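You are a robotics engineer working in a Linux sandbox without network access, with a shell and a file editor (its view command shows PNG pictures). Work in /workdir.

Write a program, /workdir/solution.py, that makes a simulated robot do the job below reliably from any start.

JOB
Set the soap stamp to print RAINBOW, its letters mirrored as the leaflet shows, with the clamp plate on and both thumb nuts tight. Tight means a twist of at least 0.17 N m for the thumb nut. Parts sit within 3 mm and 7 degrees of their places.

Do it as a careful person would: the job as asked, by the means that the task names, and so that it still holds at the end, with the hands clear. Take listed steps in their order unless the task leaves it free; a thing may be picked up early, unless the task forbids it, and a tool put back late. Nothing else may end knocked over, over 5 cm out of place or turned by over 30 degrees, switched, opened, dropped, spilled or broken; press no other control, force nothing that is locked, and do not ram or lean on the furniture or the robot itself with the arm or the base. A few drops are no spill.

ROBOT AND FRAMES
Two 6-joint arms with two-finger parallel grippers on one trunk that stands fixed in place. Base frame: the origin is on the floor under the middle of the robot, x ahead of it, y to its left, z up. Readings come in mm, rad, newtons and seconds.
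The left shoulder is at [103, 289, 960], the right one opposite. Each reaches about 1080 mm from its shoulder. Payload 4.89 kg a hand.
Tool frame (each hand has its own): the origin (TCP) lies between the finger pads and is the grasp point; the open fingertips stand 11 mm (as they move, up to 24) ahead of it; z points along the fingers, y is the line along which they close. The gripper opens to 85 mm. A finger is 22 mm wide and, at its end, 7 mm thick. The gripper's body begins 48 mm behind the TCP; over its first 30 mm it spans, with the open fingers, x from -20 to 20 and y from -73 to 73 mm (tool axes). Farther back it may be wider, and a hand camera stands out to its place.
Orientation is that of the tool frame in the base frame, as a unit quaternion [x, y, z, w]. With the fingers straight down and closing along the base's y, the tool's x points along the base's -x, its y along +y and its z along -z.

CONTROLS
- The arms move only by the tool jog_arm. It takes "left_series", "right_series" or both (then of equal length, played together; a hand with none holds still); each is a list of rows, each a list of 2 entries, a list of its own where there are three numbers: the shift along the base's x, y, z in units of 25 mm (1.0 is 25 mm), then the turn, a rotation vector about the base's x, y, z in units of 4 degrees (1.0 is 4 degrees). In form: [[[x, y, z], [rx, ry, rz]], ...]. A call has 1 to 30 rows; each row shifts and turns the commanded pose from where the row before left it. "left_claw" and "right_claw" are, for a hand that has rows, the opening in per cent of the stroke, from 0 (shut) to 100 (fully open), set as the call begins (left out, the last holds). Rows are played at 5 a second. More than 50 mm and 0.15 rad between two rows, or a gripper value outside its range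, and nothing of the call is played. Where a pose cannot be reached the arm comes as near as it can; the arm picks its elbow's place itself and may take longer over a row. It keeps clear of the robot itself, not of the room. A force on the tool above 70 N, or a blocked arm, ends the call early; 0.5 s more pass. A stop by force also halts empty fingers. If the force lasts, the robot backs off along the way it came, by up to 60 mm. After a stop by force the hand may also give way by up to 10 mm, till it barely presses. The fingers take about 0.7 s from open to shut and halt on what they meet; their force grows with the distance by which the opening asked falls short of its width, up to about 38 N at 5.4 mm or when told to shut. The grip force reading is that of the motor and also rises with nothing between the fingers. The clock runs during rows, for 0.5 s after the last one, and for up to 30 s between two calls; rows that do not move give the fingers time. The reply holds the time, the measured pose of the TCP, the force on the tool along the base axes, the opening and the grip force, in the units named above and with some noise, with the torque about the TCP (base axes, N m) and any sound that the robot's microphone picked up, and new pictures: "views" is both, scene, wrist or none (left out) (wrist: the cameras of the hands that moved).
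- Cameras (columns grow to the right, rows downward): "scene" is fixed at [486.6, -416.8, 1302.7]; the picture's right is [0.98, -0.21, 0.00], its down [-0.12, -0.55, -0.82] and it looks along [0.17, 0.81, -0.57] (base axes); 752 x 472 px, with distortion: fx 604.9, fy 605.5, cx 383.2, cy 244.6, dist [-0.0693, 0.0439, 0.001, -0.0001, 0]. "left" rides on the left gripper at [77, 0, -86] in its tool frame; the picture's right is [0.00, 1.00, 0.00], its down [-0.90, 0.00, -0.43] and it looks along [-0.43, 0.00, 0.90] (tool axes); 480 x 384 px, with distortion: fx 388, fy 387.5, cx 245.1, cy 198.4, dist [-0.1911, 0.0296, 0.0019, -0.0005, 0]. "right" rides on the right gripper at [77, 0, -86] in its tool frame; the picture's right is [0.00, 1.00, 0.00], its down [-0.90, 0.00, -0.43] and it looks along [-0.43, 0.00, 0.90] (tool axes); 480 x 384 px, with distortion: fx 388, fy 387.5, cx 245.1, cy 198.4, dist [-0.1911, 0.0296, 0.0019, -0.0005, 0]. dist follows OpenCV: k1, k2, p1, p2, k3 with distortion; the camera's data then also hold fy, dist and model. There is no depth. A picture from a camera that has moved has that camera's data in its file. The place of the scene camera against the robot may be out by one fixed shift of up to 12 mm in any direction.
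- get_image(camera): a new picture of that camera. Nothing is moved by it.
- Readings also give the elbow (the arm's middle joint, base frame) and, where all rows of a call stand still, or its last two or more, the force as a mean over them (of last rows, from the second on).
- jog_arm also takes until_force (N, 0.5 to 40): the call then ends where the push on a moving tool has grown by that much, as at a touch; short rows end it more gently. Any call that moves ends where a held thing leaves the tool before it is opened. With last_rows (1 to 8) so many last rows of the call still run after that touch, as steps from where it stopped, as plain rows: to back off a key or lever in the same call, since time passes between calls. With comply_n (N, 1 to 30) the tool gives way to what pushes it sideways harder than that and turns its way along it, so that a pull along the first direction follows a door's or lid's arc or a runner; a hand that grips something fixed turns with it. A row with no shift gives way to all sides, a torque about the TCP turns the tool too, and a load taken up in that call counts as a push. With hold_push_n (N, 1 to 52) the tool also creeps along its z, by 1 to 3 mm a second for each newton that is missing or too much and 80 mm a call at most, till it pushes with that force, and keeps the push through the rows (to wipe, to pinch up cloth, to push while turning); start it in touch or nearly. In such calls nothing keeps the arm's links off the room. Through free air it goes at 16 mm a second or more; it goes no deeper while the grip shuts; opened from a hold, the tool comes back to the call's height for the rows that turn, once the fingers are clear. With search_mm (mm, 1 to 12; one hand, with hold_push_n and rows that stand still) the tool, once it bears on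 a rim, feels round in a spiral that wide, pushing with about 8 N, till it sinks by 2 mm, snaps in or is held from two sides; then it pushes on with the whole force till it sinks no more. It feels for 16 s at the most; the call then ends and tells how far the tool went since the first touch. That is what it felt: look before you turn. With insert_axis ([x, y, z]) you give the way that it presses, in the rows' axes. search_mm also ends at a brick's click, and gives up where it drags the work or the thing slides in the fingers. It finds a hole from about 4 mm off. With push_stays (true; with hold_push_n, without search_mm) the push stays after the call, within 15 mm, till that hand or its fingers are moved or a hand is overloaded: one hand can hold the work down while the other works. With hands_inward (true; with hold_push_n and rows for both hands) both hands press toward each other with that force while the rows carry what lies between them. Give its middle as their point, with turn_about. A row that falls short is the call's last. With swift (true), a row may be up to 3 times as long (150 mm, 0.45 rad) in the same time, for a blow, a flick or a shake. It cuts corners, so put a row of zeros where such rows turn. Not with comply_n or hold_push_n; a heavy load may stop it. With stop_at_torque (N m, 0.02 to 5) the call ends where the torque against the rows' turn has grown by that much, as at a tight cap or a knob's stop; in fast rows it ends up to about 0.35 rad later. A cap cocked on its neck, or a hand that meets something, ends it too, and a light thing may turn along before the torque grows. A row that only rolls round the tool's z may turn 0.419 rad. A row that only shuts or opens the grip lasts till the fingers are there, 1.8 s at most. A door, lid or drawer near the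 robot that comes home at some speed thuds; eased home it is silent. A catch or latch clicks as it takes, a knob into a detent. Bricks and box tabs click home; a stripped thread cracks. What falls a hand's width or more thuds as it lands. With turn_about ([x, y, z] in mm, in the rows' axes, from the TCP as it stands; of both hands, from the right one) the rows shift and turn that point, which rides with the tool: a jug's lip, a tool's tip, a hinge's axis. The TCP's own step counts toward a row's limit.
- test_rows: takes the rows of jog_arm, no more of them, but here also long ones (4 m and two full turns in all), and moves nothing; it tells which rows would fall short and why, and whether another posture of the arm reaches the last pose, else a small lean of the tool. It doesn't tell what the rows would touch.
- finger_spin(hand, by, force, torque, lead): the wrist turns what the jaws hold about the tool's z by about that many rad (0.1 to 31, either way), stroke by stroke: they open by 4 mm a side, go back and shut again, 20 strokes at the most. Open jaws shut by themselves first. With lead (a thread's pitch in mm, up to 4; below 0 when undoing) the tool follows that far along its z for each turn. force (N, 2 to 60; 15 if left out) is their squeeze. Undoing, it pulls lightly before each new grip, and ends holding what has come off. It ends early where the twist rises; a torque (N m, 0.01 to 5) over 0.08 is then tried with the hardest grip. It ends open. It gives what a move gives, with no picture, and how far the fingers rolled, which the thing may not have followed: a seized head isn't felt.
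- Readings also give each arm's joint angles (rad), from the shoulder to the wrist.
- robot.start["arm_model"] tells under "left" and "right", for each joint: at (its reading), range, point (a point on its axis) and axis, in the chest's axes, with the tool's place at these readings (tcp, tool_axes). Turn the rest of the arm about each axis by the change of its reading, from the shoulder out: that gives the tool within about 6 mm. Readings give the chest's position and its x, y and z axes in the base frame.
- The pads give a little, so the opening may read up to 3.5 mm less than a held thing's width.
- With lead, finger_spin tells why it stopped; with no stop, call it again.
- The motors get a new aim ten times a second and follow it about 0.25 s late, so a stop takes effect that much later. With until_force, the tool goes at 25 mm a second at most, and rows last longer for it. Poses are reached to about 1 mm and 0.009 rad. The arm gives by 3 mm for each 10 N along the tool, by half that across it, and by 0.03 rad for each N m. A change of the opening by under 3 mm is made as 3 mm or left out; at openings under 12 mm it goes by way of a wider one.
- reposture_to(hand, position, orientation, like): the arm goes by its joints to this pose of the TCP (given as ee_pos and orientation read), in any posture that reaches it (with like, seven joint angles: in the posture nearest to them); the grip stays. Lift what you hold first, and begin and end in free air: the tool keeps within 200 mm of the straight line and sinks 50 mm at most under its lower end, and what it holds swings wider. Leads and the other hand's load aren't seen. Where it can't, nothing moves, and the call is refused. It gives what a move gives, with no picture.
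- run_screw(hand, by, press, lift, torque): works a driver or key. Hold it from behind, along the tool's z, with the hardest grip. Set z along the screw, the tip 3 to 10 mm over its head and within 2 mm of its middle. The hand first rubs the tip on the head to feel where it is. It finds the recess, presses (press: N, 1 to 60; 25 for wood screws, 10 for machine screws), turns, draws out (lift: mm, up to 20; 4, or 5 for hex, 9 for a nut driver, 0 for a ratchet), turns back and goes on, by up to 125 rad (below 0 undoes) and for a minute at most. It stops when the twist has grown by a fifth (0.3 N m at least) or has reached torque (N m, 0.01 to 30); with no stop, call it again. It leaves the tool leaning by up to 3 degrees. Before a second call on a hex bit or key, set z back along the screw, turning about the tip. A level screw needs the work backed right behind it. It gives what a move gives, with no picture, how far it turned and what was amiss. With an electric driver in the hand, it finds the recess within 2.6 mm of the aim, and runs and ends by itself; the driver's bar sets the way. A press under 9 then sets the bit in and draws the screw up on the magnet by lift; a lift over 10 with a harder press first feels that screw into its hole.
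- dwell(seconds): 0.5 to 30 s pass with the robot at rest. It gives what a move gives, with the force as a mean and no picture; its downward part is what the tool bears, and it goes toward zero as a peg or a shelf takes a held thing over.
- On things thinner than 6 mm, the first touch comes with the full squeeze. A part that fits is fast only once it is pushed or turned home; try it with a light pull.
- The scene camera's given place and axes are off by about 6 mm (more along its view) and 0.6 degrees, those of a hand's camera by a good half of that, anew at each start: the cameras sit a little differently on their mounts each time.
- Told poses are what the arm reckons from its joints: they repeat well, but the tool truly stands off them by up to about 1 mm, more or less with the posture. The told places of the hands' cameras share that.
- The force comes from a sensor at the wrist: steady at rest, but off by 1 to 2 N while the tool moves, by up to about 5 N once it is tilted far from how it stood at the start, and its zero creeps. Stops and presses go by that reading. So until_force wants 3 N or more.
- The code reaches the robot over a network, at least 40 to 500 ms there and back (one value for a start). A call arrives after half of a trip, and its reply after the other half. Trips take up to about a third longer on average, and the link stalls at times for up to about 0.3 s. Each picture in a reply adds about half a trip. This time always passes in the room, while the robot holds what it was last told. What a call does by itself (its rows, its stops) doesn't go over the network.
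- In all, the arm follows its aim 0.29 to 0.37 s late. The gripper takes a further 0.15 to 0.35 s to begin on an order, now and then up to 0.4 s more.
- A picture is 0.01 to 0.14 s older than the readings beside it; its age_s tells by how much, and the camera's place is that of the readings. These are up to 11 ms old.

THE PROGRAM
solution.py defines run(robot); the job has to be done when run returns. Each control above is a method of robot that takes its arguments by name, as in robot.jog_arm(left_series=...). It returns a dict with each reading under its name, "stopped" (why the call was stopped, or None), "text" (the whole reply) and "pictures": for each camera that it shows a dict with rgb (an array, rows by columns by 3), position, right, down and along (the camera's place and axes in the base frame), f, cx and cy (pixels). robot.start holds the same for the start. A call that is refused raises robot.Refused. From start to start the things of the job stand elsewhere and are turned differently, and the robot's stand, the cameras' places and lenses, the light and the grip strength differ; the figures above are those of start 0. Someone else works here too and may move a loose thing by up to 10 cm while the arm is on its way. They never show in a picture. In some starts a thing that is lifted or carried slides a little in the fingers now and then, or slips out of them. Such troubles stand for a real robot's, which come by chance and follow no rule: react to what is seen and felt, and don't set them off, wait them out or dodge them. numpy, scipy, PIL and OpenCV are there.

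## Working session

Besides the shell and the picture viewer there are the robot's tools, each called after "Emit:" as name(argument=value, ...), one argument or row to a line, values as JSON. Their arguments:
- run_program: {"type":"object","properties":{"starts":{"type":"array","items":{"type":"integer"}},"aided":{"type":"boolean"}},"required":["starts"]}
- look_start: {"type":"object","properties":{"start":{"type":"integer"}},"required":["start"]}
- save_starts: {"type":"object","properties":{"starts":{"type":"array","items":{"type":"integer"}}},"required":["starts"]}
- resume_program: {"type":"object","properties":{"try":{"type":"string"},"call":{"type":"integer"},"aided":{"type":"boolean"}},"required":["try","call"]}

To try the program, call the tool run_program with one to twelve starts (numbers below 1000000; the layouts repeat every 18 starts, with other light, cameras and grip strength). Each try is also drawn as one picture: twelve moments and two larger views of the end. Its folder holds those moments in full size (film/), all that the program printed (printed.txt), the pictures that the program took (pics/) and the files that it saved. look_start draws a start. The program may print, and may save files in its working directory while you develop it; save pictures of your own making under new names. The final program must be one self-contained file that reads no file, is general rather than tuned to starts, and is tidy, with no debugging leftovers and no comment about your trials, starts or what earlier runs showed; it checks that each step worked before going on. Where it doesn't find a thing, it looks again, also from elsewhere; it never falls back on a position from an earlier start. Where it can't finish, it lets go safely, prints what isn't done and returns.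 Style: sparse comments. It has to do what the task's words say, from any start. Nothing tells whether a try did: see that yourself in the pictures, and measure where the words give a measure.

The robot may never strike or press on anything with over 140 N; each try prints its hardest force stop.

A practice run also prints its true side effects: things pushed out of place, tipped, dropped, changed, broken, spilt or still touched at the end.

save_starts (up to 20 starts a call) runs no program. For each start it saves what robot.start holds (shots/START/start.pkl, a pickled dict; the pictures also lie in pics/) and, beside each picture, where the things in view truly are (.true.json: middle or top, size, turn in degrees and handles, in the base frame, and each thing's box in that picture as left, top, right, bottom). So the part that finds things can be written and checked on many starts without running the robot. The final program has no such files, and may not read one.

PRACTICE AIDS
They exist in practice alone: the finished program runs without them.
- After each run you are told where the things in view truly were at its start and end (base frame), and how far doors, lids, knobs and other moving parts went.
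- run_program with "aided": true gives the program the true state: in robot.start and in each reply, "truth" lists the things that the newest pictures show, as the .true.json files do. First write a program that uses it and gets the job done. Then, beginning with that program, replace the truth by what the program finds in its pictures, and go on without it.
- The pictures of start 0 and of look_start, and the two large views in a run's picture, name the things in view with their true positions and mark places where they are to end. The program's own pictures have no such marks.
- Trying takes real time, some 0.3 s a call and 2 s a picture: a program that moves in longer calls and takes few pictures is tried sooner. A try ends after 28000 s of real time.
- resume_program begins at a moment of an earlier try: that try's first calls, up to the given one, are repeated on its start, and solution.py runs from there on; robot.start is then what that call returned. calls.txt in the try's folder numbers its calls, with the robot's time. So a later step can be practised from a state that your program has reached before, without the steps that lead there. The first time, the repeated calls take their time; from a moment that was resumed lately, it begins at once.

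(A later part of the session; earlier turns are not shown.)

Emit:
run_program(
  starts=[72,73,74,76,82,80,84,85,86,87,88,40],
)

```text
start 72: the program ran to its end; ended at 786 s after 232 calls; force stops 0; side effects: none; picture: runs/016_start72/film.png
truly, at the start (base frame, mm): stamp holder middle [619.0, 178.0, 758.0], turned -82.0 degrees; w letter block middle [531.0, 442.0, 758.0], turned 104.0 degrees; o letter block middle [729.0, 290.0, 758.0], turned -32.0 degrees; b letter block middle [719.0, 341.0, 758.0], turned -55.0 degrees; n letter block middle [798.0, 347.0, 758.0], turned 70.0 degrees; i letter block middle [591.0, 434.0, 758.0], turned -86.0 degrees; a letter block middle [660.0, 324.0, 758.0], turned 57.0 degrees; r letter block middle [536.0, 153.0, 758.0], turned 180.0 degrees; clamp plate middle [735.0, 136.0, 758.0], turned -95.0 degrees; thumb nut middle [511.0, 291.0, 747.0], turned -178.0 degrees; thumb nut middle [599.0, 498.0, 747.0], turned 111.0 degrees; lid middle [767.0, -100.0, 845.0], turned -20.0 degrees; e letter block middle [536.0, 208.0, 758.0], turned -88.0 degrees; purple dye bottle middle [767.0, -100.0, 805.0], turned -20.0 degrees; lid middle [818.0, -62.0, 845.0], turned -40.0 degrees; plate rest middle [735.0, 136.0, 747.0], turned -95.0 degrees
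truly, at the end (base frame, mm): stamp holder middle [618.0, 179.0, 758.0], turned -82.0 degrees; w letter block middle [612.0, 223.0, 770.0], turned -82.0 degrees; o letter block middle [615.0, 204.0, 770.0], turned 98.0 degrees; b letter block middle [618.0, 189.0, 770.0], turned -82.0 degrees; n letter block middle [620.0, 174.0, 770.0], turned 98.0 degrees; i letter block middle [621.0, 162.0, 770.0], turned 98.0 degrees; a letter block middle [623.0, 149.0, 770.0], turned -82.0 degrees; r letter block middle [626.0, 133.0, 770.0], turned -82.0 degrees; clamp plate middle [619.0, 179.0, 764.0], turned -81.0 degrees; thumb nut middle [606.0, 266.0, 775.0], turned 127.0 degrees; thumb nut middle [631.0, 92.0, 775.0], turned 15.0 degrees; e letter block middle [536.0, 208.0, 758.0], turned -88.0 degrees; plate rest middle [735.0, 136.0, 747.0], turned -95.0 degrees; lid middle [818.0, -62.0, 845.0], turned -40.0 degrees; lid middle [767.0, -100.0, 845.0], turned -20.0 degrees; red dye bottle middle [818.0, -62.0, 805.0], turned -40.0 degrees
a move was stopped: stopped in row 4 (left hand): the held thing left the tool; the commanded pose is now the measured one; trying again
a move was stopped: stopped in row 6 (left hand): the held thing left the tool; the commanded pose is now the measured one; trying again

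start 73: the program ran to its end; ended at 720 s after 209 calls; force stops 0; side effects: none; picture: runs/016_start73/film.png
truly, at the start (base frame, mm): stamp holder middle [738.0, 106.0, 758.0], turned -90.0 degrees; w letter block middle [674.0, 110.0, 758.0], turned 6.0 degrees; o letter block middle [641.0, -4.0, 758.0], turned 28.0 degrees; b letter block middle [665.0, 49.0, 758.0], turned -106.0 degrees; n letter block middle [696.0, 391.0, 758.0], turned -102.0 degrees; i letter block middle [827.0, 314.0, 758.0], turned -97.0 degrees; a letter block middle [880.0, 252.0, 758.0], turned 176.0 degrees; r letter block middle [642.0, 254.0, 758.0], turned 169.0 degrees; clamp plate middle [822.0, 125.0, 758.0], turned -98.0 degrees; thumb nut middle [693.0, 286.0, 747.0], turned 120.0 degrees; thumb nut middle [723.0, 342.0, 747.0], turned 70.0 degrees; lid middle [867.0, -150.0, 845.0], turned -20.0 degrees; purple dye bottle middle [867.0, -150.0, 805.0], turned -20.0 degrees; lid middle [918.0, -112.0, 845.0], turned -40.0 degrees; p letter block middle [643.0, 346.0, 758.0], turned -87.0 degrees; red dye bottle middle [918.0, -112.0, 805.0], turned -40.0 degrees
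truly, at the end (base frame, mm): stamp holder middle [737.0, 106.0, 758.0], turned -90.0 degrees; w letter block middle [738.0, 151.0, 770.0], turned -90.0 degrees; o letter block middle [737.0, 131.0, 770.0], turned 90.0 degrees; b letter block middle [737.0, 116.0, 770.0], turned -90.0 degrees; n letter block middle [738.0, 102.0, 770.0], turned -90.0 degrees; i letter block middle [737.0, 89.0, 770.0], turned -90.0 degrees; a letter block middle [737.0, 76.0, 770.0], turned -90.0 degrees; r letter block middle [737.0, 60.0, 770.0], turned -90.0 degrees; clamp plate middle [738.0, 106.0, 764.0], turned -90.0 degrees; thumb nut middle [737.0, 18.0, 775.0], turned 78.0 degrees; thumb nut middle [737.0, 194.0, 775.0], turned 126.0 degrees; plate rest middle [822.0, 125.0, 747.0], turned -98.0 degrees; e letter block middle [636.0, 158.0, 758.0], turned -88.0 degrees; p letter block middle [643.0, 346.0, 758.0], turned -87.0 degrees; lid middle [918.0, -112.0, 845.0], turned -40.0 degrees; lid middle [867.0, -150.0, 845.0], turned -20.0 degrees

start 74: the program ran to its end; ended at 744 s after 197 calls; force stops 0; side effects: none; picture: runs/016_start74/film.png
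truly, at the start (base frame, mm): stamp holder middle [719.0, 216.0, 758.0], turned -88.0 degrees; w letter block middle [764.0, 359.0, 758.0], turned 16.0 degrees; o letter block middle [765.0, 484.0, 758.0], turned -3.0 degrees; b letter block middle [681.0, 71.0, 758.0], turned 24.0 degrees; n letter block middle [640.0, 299.0, 758.0], turned -104.0 degrees; i letter block middle [912.0, 109.0, 758.0], turned 89.0 degrees; a letter block middle [717.0, 376.0, 758.0], turned 30.0 degrees; r letter block middle [638.0, 350.0, 758.0], turned -60.0 degrees; clamp plate middle [813.0, 197.0, 758.0], turned -86.0 degrees; thumb nut middle [923.0, 152.0, 747.0], turned 114.0 degrees; thumb nut middle [643.0, 151.0, 747.0], turned -96.0 degrees; e letter block middle [636.0, 208.0, 758.0], turned -88.0 degrees; p letter block middle [643.0, 396.0, 758.0], turned -87.0 degrees; lid middle [867.0, -100.0, 845.0], turned -20.0 degrees; purple dye bottle middle [867.0, -100.0, 805.0], turned -20.0 degrees; lid middle [918.0, -62.0, 845.0], turned -40.0 degrees
truly, at the end (base frame, mm): stamp holder middle [719.0, 216.0, 758.0], turned -88.0 degrees; w letter block middle [717.0, 260.0, 770.0], turned -87.0 degrees; o letter block middle [718.0, 241.0, 770.0], turned -87.0 degrees; b letter block middle [719.0, 226.0, 770.0], turned -87.0 degrees; n letter block middle [719.0, 212.0, 770.0], turned 93.0 degrees; i letter block middle [720.0, 199.0, 770.0], turned -87.0 degrees; a letter block middle [720.0, 186.0, 770.0], turned -87.0 degrees; r letter block middle [721.0, 170.0, 770.0], turned -88.0 degrees; clamp plate middle [719.0, 215.0, 764.0], turned -87.0 degrees; thumb nut middle [723.0, 128.0, 775.0], turned 84.0 degrees; thumb nut middle [715.0, 304.0, 775.0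], turned -35.0 degrees; e letter block middle [636.0, 208.0, 758.0], turned -88.0 degrees; plate rest middle [813.0, 197.0, 747.0], turned -86.0 degrees; p letter block middle [643.0, 396.0, 758.0], turned -87.0 degrees; lid middle [918.0, -62.0, 845.0], turned -40.0 degrees; lid middle [867.0, -100.0, 845.0], turned -20.0 degrees

start 76: the program ran to its end; ended at 47 s after 19 calls; force stops 0; side effects: none; picture: runs/016_start76/film.png
truly, at the start (base frame, mm): stamp holder middle [722.0, 144.0, 758.0], turned -81.0 degrees; w letter block middle [829.0, 284.0, 758.0], turned 144.0 degrees; o letter block middle [621.0, 289.0, 758.0], turned 174.0 degrees; b letter block middle [709.0, -3.0, 758.0], turned 32.0 degrees; n letter block middle [854.0, 207.0, 758.0], turned 159.0 degrees; i letter block middle [742.0, 362.0, 758.0], turned -171.0 degrees; a letter block middle [837.0, 381.0, 758.0], turned 15.0 degrees; r letter block middle [661.0, 299.0, 758.0], turned -110.0 degrees; clamp plate middle [831.0, 55.0, 758.0], turned -95.0 degrees; thumb nut middle [633.0, 225.0, 747.0], turned -76.0 degrees; thumb nut middle [629.0, 431.0, 747.0], turned -48.0 degrees; e letter block middle [636.0, 158.0, 758.0], turned -88.0 degrees; p letter block middle [643.0, 346.0, 758.0], turned -87.0 degrees; lid middle [867.0, -150.0, 845.0], turned -20.0 degrees; plate rest middle [831.0, 55.0, 747.0], turned -95.0 degrees; purple dye bottle middle [867.0, -150.0, 805.0], turned -20.0 degrees
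truly, at the end (base frame, mm): stamp holder middle [722.0, 144.0, 758.0], turned -81.0 degrees; w letter block middle [789.0, 247.0, 758.0], turned -168.0 degrees; o letter block middle [621.0, 289.0, 758.0], turned 174.0 degrees; b letter block middle [709.0, -3.0, 758.0], turned 32.0 degrees; n letter block middle [854.0, 207.0, 758.0], turned 159.0 degrees; i letter block middle [742.0, 362.0, 758.0], turned -171.0 degrees; a letter block middle [837.0, 381.0, 758.0], turned 15.0 degrees; r letter block middle [661.0, 299.0, 758.0], turned -110.0 degrees; clamp plate middle [831.0, 55.0, 758.0], turned -95.0 degrees; thumb nut middle [633.0, 225.0, 747.0], turned -76.0 degrees; e letter block middle [636.0, 158.0, 758.0], turned -88.0 degrees; p letter block middle [643.0, 346.0, 758.0], turned -87.0 degrees; plate rest middle [831.0, 55.0, 747.0], turned -95.0 degrees; leaflet middle [1049.0, 288.0, 873.0], turned -106.0 degrees; lid middle [918.0, -112.0, 845.0], turned -40.0 degrees; red dye bottle middle [918.0, -112.0, 805.0], turned -40.0 degrees
a move was stopped: stopped in row 10 (left hand): the held thing left the tool; the commanded pose is now the measured one; trying again
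the letter W cannot be reached; trying again
the letter W cannot be reached; trying again
the letter W cannot be reached; trying again
the letter W cannot be reached; trying again
the letter W cannot be reached; trying again
not finished: the letter W cannot be reached

start 82: the program ran to its end; ended at 763 s after 238 calls; force stops 0; side effects: none; picture: runs/016_start82/film.png
truly, at the start (base frame, mm): stamp holder middle [724.0, 168.0, 758.0], turned -89.0 degrees; w letter block middle [618.0, 309.0, 758.0], turned -116.0 degrees; o letter block middle [624.0, 71.0, 758.0], turned -102.0 degrees; b letter block middle [711.0, 342.0, 758.0], turned -149.0 degrees; n letter block middle [754.0, 542.0, 758.0], turned 6.0 degrees; i letter block middle [628.0, 111.0, 758.0], turned -165.0 degrees; a letter block middle [651.0, 450.0, 758.0], turned -81.0 degrees; r letter block middle [633.0, 152.0, 758.0], turned 180.0 degrees; clamp plate middle [806.0, 155.0, 758.0], turned -88.0 degrees; thumb nut middle [747.0, 389.0, 747.0], turned 104.0 degrees; thumb nut middle [696.0, 26.0, 747.0], turned -111.0 degrees; p letter block middle [643.0, 396.0, 758.0], turned -87.0 degrees; lid middle [867.0, -100.0, 845.0], turned -20.0 degrees; e letter block middle [636.0, 208.0, 758.0], turned -88.0 degrees; purple dye bottle middle [867.0, -100.0, 805.0], turned -20.0 degrees; lid middle [918.0, -62.0, 845.0], turned -40.0 degrees
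truly, at the end (base frame, mm): stamp holder middle [723.0, 171.0, 758.0], turned -89.0 degrees; w letter block middle [722.0, 214.0, 770.0], turned -88.0 degrees; o letter block middle [722.0, 195.0, 770.0], turned 92.0 degrees; b letter block middle [723.0, 180.0, 770.0], turned -88.0 degrees; n letter block middle [723.0, 165.0, 770.0], turned 92.0 degrees; i letter block middle [723.0, 153.0, 770.0], turned -88.0 degrees; a letter block middle [724.0, 140.0, 770.0], turned -88.0 degrees; r letter block middle [724.0, 125.0, 770.0], turned -88.0 degrees; clamp plate middle [723.0, 171.0, 764.0], turned -89.0 degrees; thumb nut middle [722.0, 259.0, 775.0], turned 178.0 degrees; thumb nut middle [724.0, 83.0, 775.0], turned -50.0 degrees; e letter block middle [636.0, 208.0, 758.0], turned -88.0 degrees; plate rest middle [806.0, 155.0, 747.0], turned -88.0 degrees; p letter block middle [643.0, 396.0, 758.0], turned -87.0 degrees; lid middle [918.0, -62.0, 845.0], turned -40.0 degrees; lid middle [867.0, -100.0, 845.0], turned -20.0 degrees

start 80: the program ran to its end; ended at 786 s after 257 calls; force stops 0; side effects: none; picture: runs/016_start80/film.png
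truly, at the start (base frame, mm): stamp holder middle [715.0, 135.0, 758.0], turned -91.0 degrees; w letter block middle [832.0, 363.0, 758.0], turned 98.0 degrees; o letter block middle [676.0, 431.0, 758.0], turned 130.0 degrees; b letter block middle [644.0, 200.0, 758.0], turned 32.0 degrees; n letter block middle [801.0, 309.0, 758.0], turned -43.0 degrees; i letter block middle [642.0, 63.0, 758.0], turned 157.0 degrees; a letter block middle [657.0, 297.0, 758.0], turned -12.0 degrees; r letter block middle [812.0, -3.0, 758.0], turned 175.0 degrees; clamp plate middle [853.0, 135.0, 758.0], turned -66.0 degrees; thumb nut middle [612.0, 106.0, 747.0], turned -99.0 degrees; thumb nut middle [854.0, 281.0, 747.0], turned -21.0 degrees; e letter block middle [636.0, 158.0, 758.0], turned -88.0 degrees; p letter block middle [643.0, 346.0, 758.0], turned -87.0 degrees; lid middle [867.0, -150.0, 845.0], turned -20.0 degrees; purple dye bottle middle [867.0, -150.0, 805.0], turned -20.0 degrees; lid middle [918.0, -112.0, 845.0], turned -40.0 degrees
truly, at the end (base frame, mm): stamp holder middle [715.0, 136.0, 758.0], turned -91.0 degrees; w letter block middle [716.0, 180.0, 770.0], turned -91.0 degrees; o letter block middle [715.0, 161.0, 770.0], turned 89.0 degrees; b letter block middle [716.0, 145.0, 770.0], turned -91.0 degrees; n letter block middle [715.0, 131.0, 770.0], turned -91.0 degrees; i letter block middle [715.0, 119.0, 770.0], turned 89.0 degrees; a letter block middle [715.0, 106.0, 770.0], turned -91.0 degrees; r letter block middle [715.0, 89.0, 770.0], turned -91.0 degrees; clamp plate middle [715.0, 137.0, 764.0], turned -90.0 degrees; thumb nut middle [714.0, 48.0, 775.0], turned -131.0 degrees; thumb nut middle [716.0, 224.0, 775.0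], turned 37.0 degrees; e letter block middle [636.0, 158.0, 758.0], turned -88.0 degrees; plate rest middle [853.0, 135.0, 747.0], turned -66.0 degrees; p letter block middle [643.0, 346.0, 758.0], turned -87.0 degrees; lid middle [918.0, -112.0, 845.0], turned -40.0 degrees; lid middle [867.0, -150.0, 845.0], turned -20.0 degrees

start 84: the program ran to its end; ended at 775 s after 201 calls; force stops 0; side effects: none; picture: runs/016_start84/film.png
truly, at the start (base frame, mm): stamp holder middle [732.0, 123.0, 758.0], turned -90.0 degrees; w letter block middle [882.0, 12.0, 758.0], turned -128.0 degrees; o letter block middle [728.0, 372.0, 758.0], turned -162.0 degrees; b letter block middle [664.0, 5.0, 758.0], turned -46.0 degrees; n letter block middle [685.0, 354.0, 758.0], turned -65.0 degrees; i letter block middle [639.0, 381.0, 758.0], turned 169.0 degrees; a letter block middle [717.0, 273.0, 758.0], turned 44.0 degrees; r letter block middle [636.0, 217.0, 758.0], turned 174.0 degrees; clamp plate middle [812.0, 112.0, 758.0], turned -87.0 degrees; thumb nut middle [838.0, 273.0, 747.0], turned 122.0 degrees; thumb nut middle [781.0, 447.0, 747.0], turned 112.0 degrees; e letter block middle [636.0, 158.0, 758.0], turned -88.0 degrees; p letter block middle [643.0, 346.0, 758.0], turned -87.0 degrees; plate rest middle [812.0, 112.0, 747.0], turned -87.0 degrees; lid middle [867.0, -150.0, 845.0], turned -20.0 degrees; purple dye bottle middle [867.0, -150.0, 805.0], turned -20.0 degrees
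truly, at the end (base frame, mm): stamp holder middle [731.0, 124.0, 758.0], turned -90.0 degrees; w letter block middle [731.0, 168.0, 770.0], turned -90.0 degrees; o letter block middle [731.0, 149.0, 770.0], turned -90.0 degrees; b letter block middle [731.0, 133.0, 770.0], turned -90.0 degrees; n letter block middle [731.0, 119.0, 770.0], turned -90.0 degrees; i letter block middle [731.0, 107.0, 770.0], turned -90.0 degrees; a letter block middle [731.0, 94.0, 770.0], turned -90.0 degrees; r letter block middle [731.0, 78.0, 770.0], turned -89.0 degrees; clamp plate middle [732.0, 124.0, 764.0], turned -90.0 degrees; thumb nut middle [731.0, 36.0, 775.0], turned 127.0 degrees; thumb nut middle [731.0, 212.0, 775.0], turned -8.0 degrees; plate rest middle [812.0, 112.0, 747.0], turned -87.0 degrees; e letter block middle [636.0, 158.0, 758.0], turned -88.0 degrees; p letter block middle [643.0, 346.0, 758.0], turned -87.0 degrees; lid middle [918.0, -112.0, 845.0], turned -40.0 degrees; lid middle [867.0, -150.0, 845.0], turned -20.0 degrees

start 85: the program ran to its end; ended at 719 s after 219 calls; force stops 0; side effects: none; picture: runs/016_start85/film.png
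truly, at the start (base frame, mm): stamp holder middle [768.0, 206.0, 758.0], turned -80.0 degrees; w letter block middle [944.0, 268.0, 758.0], turned 127.0 degrees; o letter block middle [936.0, 122.0, 758.0], turned -111.0 degrees; b letter block middle [667.0, 47.0, 758.0], turned -124.0 degrees; n letter block middle [663.0, 310.0, 758.0], turned -63.0 degrees; i letter block middle [699.0, 89.0, 758.0], turned -162.0 degrees; a letter block middle [670.0, 503.0, 758.0], turned -106.0 degrees; r letter block middle [792.0, 51.0, 758.0], turned -87.0 degrees; clamp plate middle [866.0, 148.0, 758.0], turned -93.0 degrees; thumb nut middle [882.0, 337.0, 747.0], turned 24.0 degrees; thumb nut middle [779.0, 351.0, 747.0], turned -160.0 degrees; p letter block middle [693.0, 396.0, 758.0], turned -87.0 degrees; e letter block middle [686.0, 208.0, 758.0], turned -88.0 degrees; lid middle [917.0, -100.0, 845.0], turned -20.0 degrees; plate rest middle [866.0, 148.0, 747.0], turned -93.0 degrees; purple dye bottle middle [917.0, -100.0, 805.0], turned -20.0 degrees
truly, at the end (base frame, mm): stamp holder middle [768.0, 206.0, 758.0], turned -79.0 degrees; w letter block middle [759.0, 249.0, 770.0], turned -79.0 degrees; o letter block middle [763.0, 231.0, 770.0], turned 101.0 degrees; b letter block middle [766.0, 216.0, 770.0], turned -79.0 degrees; n letter block middle [769.0, 202.0, 770.0], turned -79.0 degrees; i letter block middle [771.0, 189.0, 770.0], turned 101.0 degrees; a letter block middle [774.0, 177.0, 770.0], turned -79.0 degrees; r letter block middle [776.0, 162.0, 770.0], turned -79.0 degrees; clamp plate middle [768.0, 206.0, 764.0], turned -79.0 degrees; thumb nut middle [751.0, 293.0, 775.0], turned 78.0 degrees; thumb nut middle [784.0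, 120.0, 775.0], turned 168.0 degrees; e letter block middle [686.0, 208.0, 758.0], turned -88.0 degrees; plate rest middle [866.0, 148.0, 747.0], turned -93.0 degrees; p letter block middle [693.0, 396.0, 758.0], turned -87.0 degrees; lid middle [968.0, -62.0, 845.0], turned -40.0 degrees; lid middle [917.0, -100.0, 845.0], turned -20.0 degrees

start 86: the program ran to its end; ended at 680 s after 197 calls; force stops 0; side effects: none; picture: runs/016_start86/film.png
truly, at the start (base frame, mm): stamp holder middle [636.0, 159.0, 758.0], turned -91.0 degrees; w letter block middle [712.0, 355.0, 758.0], turned 176.0 degrees; o letter block middle [574.0, 9.0, 758.0], turned 48.0 degrees; b letter block middle [822.0, 124.0, 758.0], turned 122.0 degrees; n letter block middle [531.0, 233.0, 758.0], turned 156.0 degrees; i letter block middle [591.0, 386.0, 758.0], turned -97.0 degrees; a letter block middle [598.0, 307.0, 758.0], turned -1.0 degrees; r letter block middle [793.0, 254.0, 758.0], turned 99.0 degrees; clamp plate middle [720.0, 90.0, 758.0], turned -100.0 degrees; thumb nut middle [616.0, 506.0, 747.0], turned 148.0 degrees; thumb nut middle [758.0, 320.0, 747.0], turned -107.0 degrees; p letter block middle [543.0, 346.0, 758.0], turned -87.0 degrees; lid middle [767.0, -150.0, 845.0], turned -20.0 degrees; lid middle [818.0, -112.0, 845.0], turned -40.0 degrees; e letter block middle [536.0, 158.0, 758.0], turned -88.0 degrees; purple dye bottle middle [767.0, -150.0, 805.0], turned -20.0 degrees
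truly, at the end (base frame, mm): stamp holder middle [636.0, 160.0, 758.0], turned -91.0 degrees; w letter block middle [637.0, 204.0, 770.0], turned -91.0 degrees; o letter block middle [636.0, 185.0, 770.0], turned -91.0 degrees; b letter block middle [636.0, 169.0, 770.0], turned -91.0 degrees; n letter block middle [636.0, 155.0, 770.0], turned 89.0 degrees; i letter block middle [636.0, 142.0, 770.0], turned -91.0 degrees; a letter block middle [636.0, 130.0, 770.0], turned -91.0 degrees; r letter block middle [635.0, 113.0, 770.0], turned -91.0 degrees; clamp plate middle [637.0, 160.0, 764.0], turned -91.0 degrees; thumb nut middle [634.0, 72.0, 775.0], turned 58.0 degrees; thumb nut middle [637.0, 248.0, 775.0], turned -55.0 degrees; e letter block middle [536.0, 158.0, 758.0], turned -88.0 degrees; plate rest middle [720.0, 90.0, 747.0], turned -100.0 degrees; p letter block middle [543.0, 346.0, 758.0], turned -87.0 degrees; lid middle [818.0, -112.0, 845.0], turned -40.0 degrees; leaflet middle [972.0, 212.0, 873.0], turned -92.0 degrees

start 87: the program ran to its end; ended at 127 s after 54 calls; force stops 0; side effects: none; picture: runs/016_start87/film.png
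truly, at the start (base frame, mm): stamp holder middle [606.0, 126.0, 758.0], turned -87.0 degrees; w letter block middle [717.0, 306.0, 758.0], turned -81.0 degrees; o letter block middle [608.0, 366.0, 758.0], turned 118.0 degrees; b letter block middle [510.0, 19.0, 758.0], turned 102.0 degrees; n letter block middle [567.0, 300.0, 758.0], turned 148.0 degrees; i letter block middle [818.0, 127.0, 758.0], turned 70.0 degrees; a letter block middle [661.0, 395.0, 758.0], turned -68.0 degrees; r letter block middle [514.0, 105.0, 758.0], turned -107.0 degrees; clamp plate middle [695.0, 122.0, 758.0], turned -87.0 degrees; thumb nut middle [764.0, 316.0, 747.0], turned -129.0 degrees; thumb nut middle [652.0, -16.0, 747.0], turned -128.0 degrees; lid middle [767.0, -150.0, 845.0], turned -20.0 degrees; p letter block middle [543.0, 346.0, 758.0], turned -87.0 degrees; purple dye bottle middle [767.0, -150.0, 805.0], turned -20.0 degrees; lid middle [818.0, -112.0, 845.0], turned -40.0 degrees; red dye bottle middle [818.0, -112.0, 805.0], turned -40.0 degrees
truly, at the end (base frame, mm): stamp holder middle [606.0, 126.0, 758.0], turned -87.0 degrees; w letter block middle [604.0, 170.0, 770.0], turned -86.0 degrees; o letter block middle [595.0, 364.0, 749.0], turned -65.0 degrees; b letter block middle [510.0, 19.0, 758.0], turned 102.0 degrees; n letter block middle [567.0, 300.0, 758.0], turned 148.0 degrees; i letter block middle [818.0, 127.0, 758.0], turned 70.0 degrees; a letter block middle [661.0, 395.0, 758.0], turned -68.0 degrees; r letter block middle [514.0, 105.0, 758.0], turned -107.0 degrees; clamp plate middle [695.0, 122.0, 758.0], turned -87.0 degrees; thumb nut middle [764.0, 316.0, 747.0], turned -129.0 degrees; thumb nut middle [652.0,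 -16.0, 747.0], turned -128.0 degrees; p letter block middle [543.0, 346.0, 758.0], turned -87.0 degrees; plate rest middle [695.0, 122.0, 747.0], turned -87.0 degrees; e letter block middle [536.0, 158.0, 758.0], turned -88.0 degrees; leaflet middle [968.0, 212.0, 873.0], turned -90.0 degrees
a move was stopped: stopped in row 4 (left hand): the held thing left the tool; the commanded pose is now the measured one; trying again
the letter O is not where it was; trying again
not finished: the letter O was not found

start 88: the program ran to its end; ended at 331 s after 149 calls; force stops 0; side effects: none; picture: runs/016_start88/film.png
truly, at the start (base frame, mm): stamp holder middle [623.0, 154.0, 758.0], turned -95.0 degrees; w letter block middle [558.0, 311.0, 758.0], turned -3.0 degrees; o letter block middle [553.0, 220.0, 758.0], turned 160.0 degrees; b letter block middle [805.0, 228.0, 758.0], turned 145.0 degrees; n letter block middle [808.0, 140.0, 758.0], turned 46.0 degrees; i letter block middle [763.0, 355.0, 758.0], turned -117.0 degrees; a letter block middle [530.0, 424.0, 758.0], turned 17.0 degrees; r letter block middle [542.0, 42.0, 758.0], turned -155.0 degrees; clamp plate middle [718.0, 119.0, 758.0], turned -86.0 degrees; thumb nut middle [688.0, 330.0, 747.0], turned 133.0 degrees; thumb nut middle [632.0, 488.0, 747.0], turned 124.0 degrees; lid middle [767.0, -150.0, 845.0], turned -20.0 degrees; p letter block middle [543.0, 346.0, 758.0], turned -87.0 degrees; lid middle [818.0, -112.0, 845.0], turned -40.0 degrees; purple dye bottle middle [767.0, -150.0, 805.0], turned -20.0 degrees; red dye bottle middle [818.0, -112.0, 805.0], turned -40.0 degrees
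truly, at the end (base frame, mm): stamp holder middle [623.0, 154.0, 758.0], turned -95.0 degrees; w letter block middle [626.0, 198.0, 770.0], turned -95.0 degrees; o letter block middle [625.0, 179.0, 770.0], turned -95.0 degrees; b letter block middle [623.0, 164.0, 770.0], turned -95.0 degrees; n letter block middle [622.0, 149.0, 770.0], turned 85.0 degrees; i letter block middle [621.0, 137.0, 770.0], turned 85.0 degrees; a letter block middle [620.0, 124.0, 770.0], turned -95.0 degrees; r letter block middle [619.0, 109.0, 770.0], turned -95.0 degrees; clamp plate middle [675.0, 147.0, 752.0], turned -90.0 degrees; thumb nut middle [632.0, 488.0, 747.0], turned 124.0 degrees; plate rest middle [714.0, 119.0, 747.0], turned -86.0 degrees; e letter block middle [536.0, 158.0, 758.0], turned -88.0 degrees; p letter block middle [543.0, 346.0, 758.0], turned -87.0 degrees; leaflet middle [949.0, 277.0, 873.0], turned -91.0 degrees; lid middle [818.0, -112.0, 845.0], turned -40.0 degrees; lid middle [767.0, -150.0, 845.0], turned -20.0 degrees
a move was stopped: stopped in row 5 (left hand): the held thing left the tool; the commanded pose is now the measured one; trying again
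a move was stopped: stopped in row 4 (left hand): the held thing left the tool; the commanded pose is now the measured one; trying again
the plate cannot be reached; trying again
the plate cannot be reached; trying again
the plate cannot be reached; trying again
the plate cannot be reached; trying again
not finished: the plate cannot be reached

start 40: the program ran to its end; ended at 318 s after 149 calls; force stops 0; side effects: none; picture: runs/016_start40/film.png
truly, at the start (base frame, mm): stamp holder middle [722.0, 144.0, 758.0], turned -81.0 degrees; w letter block middle [829.0, 284.0, 758.0], turned 144.0 degrees; o letter block middle [621.0, 289.0, 758.0], turned 174.0 degrees; b letter block middle [709.0, -3.0, 758.0], turned 32.0 degrees; n letter block middle [854.0, 207.0, 758.0], turned 159.0 degrees; i letter block middle [742.0, 362.0, 758.0], turned -171.0 degrees; a letter block middle [837.0, 381.0, 758.0], turned 15.0 degrees; r letter block middle [661.0, 299.0, 758.0], turned -110.0 degrees; clamp plate middle [831.0, 55.0, 758.0], turned -95.0 degrees; thumb nut middle [633.0, 225.0, 747.0], turned -76.0 degrees; thumb nut middle [629.0, 431.0, 747.0], turned -48.0 degrees; lid middle [867.0, -150.0, 845.0], turned -20.0 degrees; purple dye bottle middle [867.0, -150.0, 805.0], turned -20.0 degrees; lid middle [918.0, -112.0, 845.0], turned -40.0 degrees; p letter block middle [643.0, 346.0, 758.0], turned -87.0 degrees; red dye bottle middle [918.0, -112.0, 805.0], turned -40.0 degrees
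truly, at the end (base frame, mm): stamp holder middle [722.0, 144.0, 758.0], turned -81.0 degrees; w letter block middle [715.0, 188.0, 770.0], turned -81.0 degrees; o letter block middle [718.0, 169.0, 770.0], turned 99.0 degrees; b letter block middle [721.0, 154.0, 770.0], turned -81.0 degrees; n letter block middle [723.0, 139.0, 770.0], turned -81.0 degrees; i letter block middle [725.0, 127.0, 770.0], turned -81.0 degrees; a letter block middle [727.0, 114.0, 770.0], turned -81.0 degrees; r letter block middle [730.0, 99.0, 770.0], turned -81.0 degrees; clamp plate middle [785.0, 138.0, 744.0], turned -87.0 degrees; thumb nut middle [629.0, 431.0, 747.0], turned -48.0 degrees; e letter block middle [636.0, 158.0, 758.0], turned -88.0 degrees; plate rest middle [831.0, 55.0, 747.0], turned -95.0 degrees; p letter block middle [643.0, 346.0, 758.0], turned -87.0 degrees; lid middle [918.0, -112.0, 845.0], turned -40.0 degrees; lid middle [867.0, -150.0, 845.0], turned -20.0 degrees; leaflet middle [1049.0, 288.0, 873.0], turned -106.0 degrees
the letter W left the fingers; trying again
a move was stopped: stopped in row 6 (left hand): the held thing left the tool; the commanded pose is now the measured one; trying again
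the plate cannot be reached; trying again
the plate cannot be reached; trying again
the plate cannot be reached; trying again
the plate cannot be reached; trying again
the plate cannot be reached; trying again
not finished: the plate cannot be reached
```

```bash
cd /workdir && ls && wc -l src/*.py && cat build.sh && cat src/a_geometry.py src/b_camera.py src/c_room.py
```

```text
__pycache__
bak
build.sh
dev
pics
resume.sh
runs
shots
solution.py
src
start0
tools_montage.py
view
  219 src/a_geometry.py
   73 src/b_camera.py
   53 src/c_room.py
  297 src/d_vision.py
  158 src/e_arm.py
   72 src/f_planner.py
  128 src/g_scene.py
   59 src/h_grasps.py
  386 src/i_job.py
 1445 total
#!/bin/bash
# usage: build.sh [extra files]; "final" = no recorder
cd /workdir
if [ "$1" = final ]; then cat src/*.py | grep -v '#DBG' > solution.py; else cat src/*.py "$@" dev/rec.py > solution.py; fi
python3 -m py_compile solution.py && wc -l solution.py
"""Sets the soap stamp to RAINBOW. The left arm does the work and finds all parts with its hand camera.

Lengths are in mm, angles in degrees; poses are 4 x 4 matrices in the base frame.
"""
from functools import lru_cache
from itertools import count, product

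import cv2
import numpy as np
from scipy.optimize import least_squares
from scipy.spatial.transform import Rotation

ROW = "WOBNIAR"
SAME_BOTH_WAYS = ("O", "N", "I", "holder", "plate")
WIDTH = dict(W=21.0, O=16.9, B=13.4, N=15.0, I=9.4, A=16.1, R=14.3, P=12.4, E=11.6)
TABLE_HEIGHT = 740.0
POCKET_END, POCKET_FLOOR, RIM, STUD, STUD_TOP, PLATE_TOP = 54.5, 12.0, 20.0, 88.0, 37.0, 28.0
REST_HEIGHT, NUT_START = 14.0, 33.6
UP = np.array([0.0, 0.0, 1.0])
NUMBERS = count()


class Trouble(Exception):
    """A step did not work and may be tried again."""


class GiveUp(Exception):
    """The job cannot be finished."""


# Poses

def shift(x=0.0, y=0.0, z=0.0):
    T = np.eye(4)
    T[:3, 3] = x, y, z
    return T


def turn(x=0.0, y=0.0, z=0.0):
    T = np.eye(4)
    T[:3, :3] = cv2.Rodrigues(np.radians([x, y, z]))[0]
    return T


def inv(T):
    out = np.eye(4)
    out[:3, :3] = T[:3, :3].T
    out[:3, 3] = -T[:3, 3] @ T[:3, :3]
    return out


def apply(T, points):
    return np.asarray(points, float) @ T[:3, :3].T + T[:3, 3]


def place(T):
    return T[:3, 3]


def rotvec(T):
    return Rotation.from_matrix(T[:3, :3]).as_rotvec(degrees=True)


def yaw(T):
    return np.degrees(np.arctan2(T[1, 0], T[0, 0]))


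def tilt(T):
    return np.degrees(np.arccos(np.clip(T[2, 2], -1, 1)))


def wrap(angle, period=360):
    return (angle + period / 2) % period - period / 2


def norm(v):
    return np.linalg.norm(v, axis=-1)


def distance(A, B):
    return norm(place(A) - place(B))


def close(A, B, length, angle):
    return distance(A, B) < length and norm(rotvec(A @ inv(B))) < angle


DOWN = turn(y=180)


# Shapes

def box(half_x, half_y, bottom, top, x=0.0, y=0.0):
    return [(x - half_x, y - half_y, bottom), (x + half_x, y + half_y, top)]


def corners(boxes):
    return np.array([c for lo, hi in boxes for c in product(*zip(lo, hi))], float)


def box_gap(points, boxes):
    """Lower bound of the distance from each point to the nearest box, negative inside."""
    p = points[:, None]
    return np.maximum(boxes[:, 0] - p, p - boxes[:, 1]).max(2).min(1)


def blocked(points, eye, boxes, grow):
    """Which points have a box between them and the eye."""
    ray = eye - points
    ray = np.where(abs(ray) < 1e-6, 1e-6, ray)[:, None]
    a = (boxes[:, 0] - grow - points[:, None]) / ray
    b = (boxes[:, 1] + grow - points[:, None]) / ray
    enter, leave = np.minimum(a, b).max(2), np.maximum(a, b).min(2)
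    return ((enter < leave) & (leave > 0) & (enter < 1)).any(1)


def loop(points):
    return list(zip(points, points[1:] + points[:1]))


def rectangle(half_x, half_y, z):
    return loop([(-half_x, -half_y, z), (half_x, -half_y, z), (half_x, half_y, z), (-half_x, half_y, z)])


def uprights(half_x, half_y, bottom, top):
    return [((x, y, bottom), (x, y, top)) for x in (-half_x, half_x) for y in (-half_y, half_y)]


def circle(radius, z, x=0.0, sides=12):
    radius /= np.cos(np.pi / sides)
    return loop([(x + radius * np.cos(a), radius * np.sin(a), z) for a in np.arange(sides) * 2 * np.pi / sides])


def edge_samples(edges, spacing):
    points, tangents = [], []
    for a, b in np.array(edges, float):
        length = norm(b - a)
        count = max(1, int((length - 1) / spacing))
        points += [a + (b - a) * (k + 0.5) / count for k in range(count)]
        tangents += [(b - a) / length] * count
    return np.array(points), np.array(tangents)


class Shape:
    """Visible edges, upright rods (x, radius, bottom, top) and the boxes that fill the solid."""

    def __init__(self, edges, boxes, rods=(), spacing=2.0):
        self.points, self.tangents = edge_samples(edges, spacing)
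        self.boxes = np.array(boxes, float)
        self.rods = rods
        self.hull = np.vstack([self.points[::2], corners(boxes)])
        self.radius = norm(self.hull).max()

    def outline(self, eye):
        points, tangents = [self.points], [self.tangents]
        for x, radius, bottom, top in self.rods:
            side = np.cross(eye - (x, 0, 0), UP)
            side *= radius / max(norm(side), 1e-6)
            for sign, z in product((-1, 1), np.arange(bottom + 1, top - 0.5, 1.5)):
                points.append([sign * side + (x, 0, z)])
                tangents.append([UP])
        return np.vstack(points), np.vstack(tangents)


def block_shape(width):
    w = width / 2
    edges = rectangle(w, 8.95, 34) + rectangle(w, 12, 0) + uprights(w, 8.95, 8, 34) + uprights(w, 12, 0, 8)
    edges += [((-w, y, 8), (w, y, 8)) for y in (-12, 12)]
    return Shape(edges, [box(w, 8.95, 0, 34), box(w, 12, 0, 8), box(w - 2, 7, 34, 36)])


SHAPES = {name: block_shape(width) for name, width in WIDTH.items()}
SHAPES["holder"] = Shape(
    rectangle(106, 23.6, RIM) + rectangle(POCKET_END, 12.85, RIM),
    [box(106, 23.6, 0, RIM)] + [box(2, 2, RIM, STUD_TOP, x) for x in (-STUD, STUD)],
    [(x, 2.95, RIM + 2, STUD_TOP) for x in (-STUD, STUD)], 2.5)
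SHAPES["plate"] = Shape(
    rectangle(104.2, 19.7, 8) + rectangle(55.4, 9.75, 8) + circle(3.6, 8, -STUD, 8) + circle(3.6, 8, STUD, 8),
    [box(104.2, 5, 0, 8, y=y) for y in (-14.7, 14.7)] + [box(24.4, 19.7, 0, 8, x) for x in (-79.8, 79.8)], (), 2.5)
SHAPES["nut"] = Shape(
    circle(12.05, 14, sides=28) + circle(3.3, 14, sides=14) + circle(12.05, 4, sides=28),
    [box(11.2, 4.8, 4, 14), box(4.8, 11.2, 4, 14), box(8.6, 8.6, 4, 14), box(5, 5, 0, 4)], [(0, 12.2, 4, 14)])
SHAPES["rest"] = Shape(
    rectangle(76, 8, REST_HEIGHT),
    [box(76, 8, 0, REST_HEIGHT)] + [box(6, 28, 0, REST_HEIGHT, x) for x in (-70, 70)], (), 4.0)


class Thing:
    def __init__(self, name, pose, seen_from=np.inf):
        self.name, self.pose, self.seen_from = name, pose, seen_from
        self.misses, self.seen_in, self.number = 0, None, next(NUMBERS)

    @property
    def shape(self):
        return SHAPES[self.name]

    @property
    def middle(self):
        return apply(self.pose, self.shape.boxes[0].mean(0) * UP)


def fingertip(opening):
    """How far the fingertips stand ahead of the TCP."""
    return 24 - 57.15 * (1 - np.sqrt(1 - (opening / 114.3 - 0.087) ** 2))


@lru_cache(None)
def finger_boxes(opening):
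    tip, half = fingertip(opening), opening / 2
    parts = [(11, 0, 7.5, 38, 0), (8, 7, 14, 45, 4), (12, 7, 36, 64, 39), (14, 20, 44, 85, 50)]
    return np.array([box(x, (b - a) / 2, tip - back, tip - front, y=side * (half + (a + b) / 2))
                     for x, a, b, back, front in parts for side in (-1, 1)])


@lru_cache(None)
def hand_boxes(opening):
    body = [box(22, opening / 4 + 54, -98, fingertip(opening) - 58), box(42, 45, -200, -76),
            box(36, 20, -126, -74, x=70), box(16, 20, -144, -84, x=-50)]
    return np.vstack([finger_boxes(opening), body])


# Pictures

class View:
    """One picture of the hand camera. All views share the correction of the camera's mount."""

    mount = np.eye(4)

    def __init__(self, picture, tool, opening):
        self.rgb = np.asarray(picture["rgb"], np.float32)
        self.tool, self.opening = tool, int(round(opening))
        self.focal = np.array([picture["f"], picture.get("fy", picture["f"])])
        self.centre = np.array([picture["cx"], picture["cy"]])
        self.dist = np.array(picture.get("dist", np.zeros(5)), float)
        u, _, vt = np.linalg.svd(np.array([picture["right"], picture["down"], picture["along"]]).T)
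        self.told = shift(*picture["position"])
        self.told[:3, :3] = u @ vt

    @property
    def pose(self):
        return self.told @ View.mount

    @property
    def eye(self):
        return place(self.pose)

    def project(self, points):
        q = apply(inv(self.pose), points)
        x, y = q[..., 0] / np.maximum(q[..., 2], 1), q[..., 1] / np.maximum(q[..., 2], 1)
        r = np.minimum(x * x + y * y, 1.5)
        k1, k2, p1, p2, k3 = self.dist
        gain = 1 + r * (k1 + r * (k2 + r * k3))
        u = x * gain + 2 * p1 * x * y + p2 * (r + 2 * x * x)
        v = y * gain + 2 * p2 * x * y + p1 * (r + 2 * y * y)
        return np.stack([u, v], -1) * self.focal + self.centre

    def inside(self, uv, border=5):
        return ((uv > border) & (uv < np.array(self.rgb.shape[1::-1]) - 1 - border)).all(-1)

    def sees(self, points, border=5):
        back = inv(self.tool)
        hidden = blocked(apply(back, points), apply(back, self.eye), finger_boxes(self.opening), 0.3)
        return self.inside(self.project(points), border) & ~hidden

    def sample(self, uv, image=None):
        flat = uv.reshape(len(uv), -1, 2).astype(np.float32)
        out = cv2.remap(self.rgb if image is None else image, flat, None, cv2.INTER_LINEAR,
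                        borderMode=cv2.BORDER_REPLICATE)
        return out.reshape(uv.shape[:-1] + out.shape[2:])

    def free_mask(self):
        """1 where the picture does not show the fingers."""
        mask = np.ones(self.rgb.shape[:2], np.uint8)
        for part in finger_boxes(self.opening):
            outline = cv2.convexHull(self.project(apply(self.tool, corners([part]))).astype(np.int32))
            cv2.fillConvexPoly(mask, outline, 0)
        return cv2.erode(mask, np.ones((9, 9), np.uint8))

    def flatten(self, points):
        """The colours at a grid of points, and which of them are in sight."""
        uv = self.project(points)
        return self.sample(uv), self.inside(uv, 1) & (self.sample(uv, self.free_mask()) > 0)


def grid(T, half_x, half_y, step):
    x, y = np.meshgrid(np.arange(-half_x, half_x + 1e-6, step), np.arange(-half_y, half_y + 1e-6, step),
                       indexing="ij")
    return apply(T, np.stack([x, y, 0 * x], -1))


def warmth(rgb):
    return np.log((rgb[..., 0] + 8) / (rgb[..., 2] + 8))


# The room

def table_tone(view):
    """The warmth of the table top: the coolest colour that fills a good part of the picture."""
    values = cv2.GaussianBlur(warmth(view.rgb), (0, 0), 1.5)[view.free_mask() > 0]
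    levels = np.arange(-1, 1, 0.01)
    share = np.array([np.mean(abs(values - level) < 0.04) for level in levels])
    first = levels[np.argmax(share > min(0.05, share.max() / 2))]
    return float(np.median(values[abs(values - first - 0.04) < 0.08]))


class Room:
    """The table's top and edges. The wall stands at its left edge and the leaflet leans back at its far side."""

    def __init__(self, view):
        self.top, self.tone = TABLE_HEIGHT, table_tone(view)
        self.measure([view])

    def measure(self, views):
        cells = grid(shift(750, 300, self.top), 540, 600, 3)
        seen, cool = np.zeros((2,) + cells.shape[:2], np.float32)
        for view in views:
            rgb, valid = view.flatten(cells)
            seen += valid
            cool += valid & (cv2.blur(warmth(rgb), (3, 3)) < self.tone + 0.14)
        mask = cv2.morphologyEx((cool > 0.4 * seen).astype(np.uint8), cv2.MORPH_OPEN, np.ones((7, 7), np.uint8))
        count, labels, stats, _ = cv2.connectedComponentsWithStats(mask)
        if count < 2:
            raise GiveUp("the table is not in sight")
        table = labels == 1 + np.argmax(stats[1:, cv2.CC_STAT_AREA])
        x, y = cells[:, 0, 0], cells[0, :, 1]
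        columns = np.flatnonzero(table.sum(0) > 10)
        self.right, self.left = y[columns[0]], y[columns[-1]]
        self.front = np.median(x[table.argmax(0)[columns]])
        far = x[::-1][table[::-1].argmax(0)[columns]]
        lines = product(np.arange(-0.45, 0.46, 0.015), np.arange(far.min(), far.max(), 2))
        self.slant, self.back = max(lines, key=lambda l: np.sum(abs(far - l[1] - l[0] * (y[columns] - self.left + 300)) < 5))

    def behind(self, points):
        """How far points lie beyond the leaflet's foot."""
        return points[..., 0] - self.back - self.slant * (points[..., 1] - self.left + 300)

    def holds(self, points, margin=0.0):
        x, y = points[..., 0], points[..., 1]
        return (np.minimum.reduce([x - self.front, self.left - y, y - self.right]) > margin) & (self.behind(points) < -max(margin, 0))

    def gap(self, points):
        y, height = points[:, 1], points[:, 2] - self.top
        beside = np.minimum(np.maximum(y - self.right + 8, height - 23), np.maximum(y - self.right + 75, height - 130))
        leaflet = 0.8 * (0.7 * height - self.behind(points)) - 6
        return min(height.min(), (self.left - y).min(), leaflet.min(), beside.min())
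```

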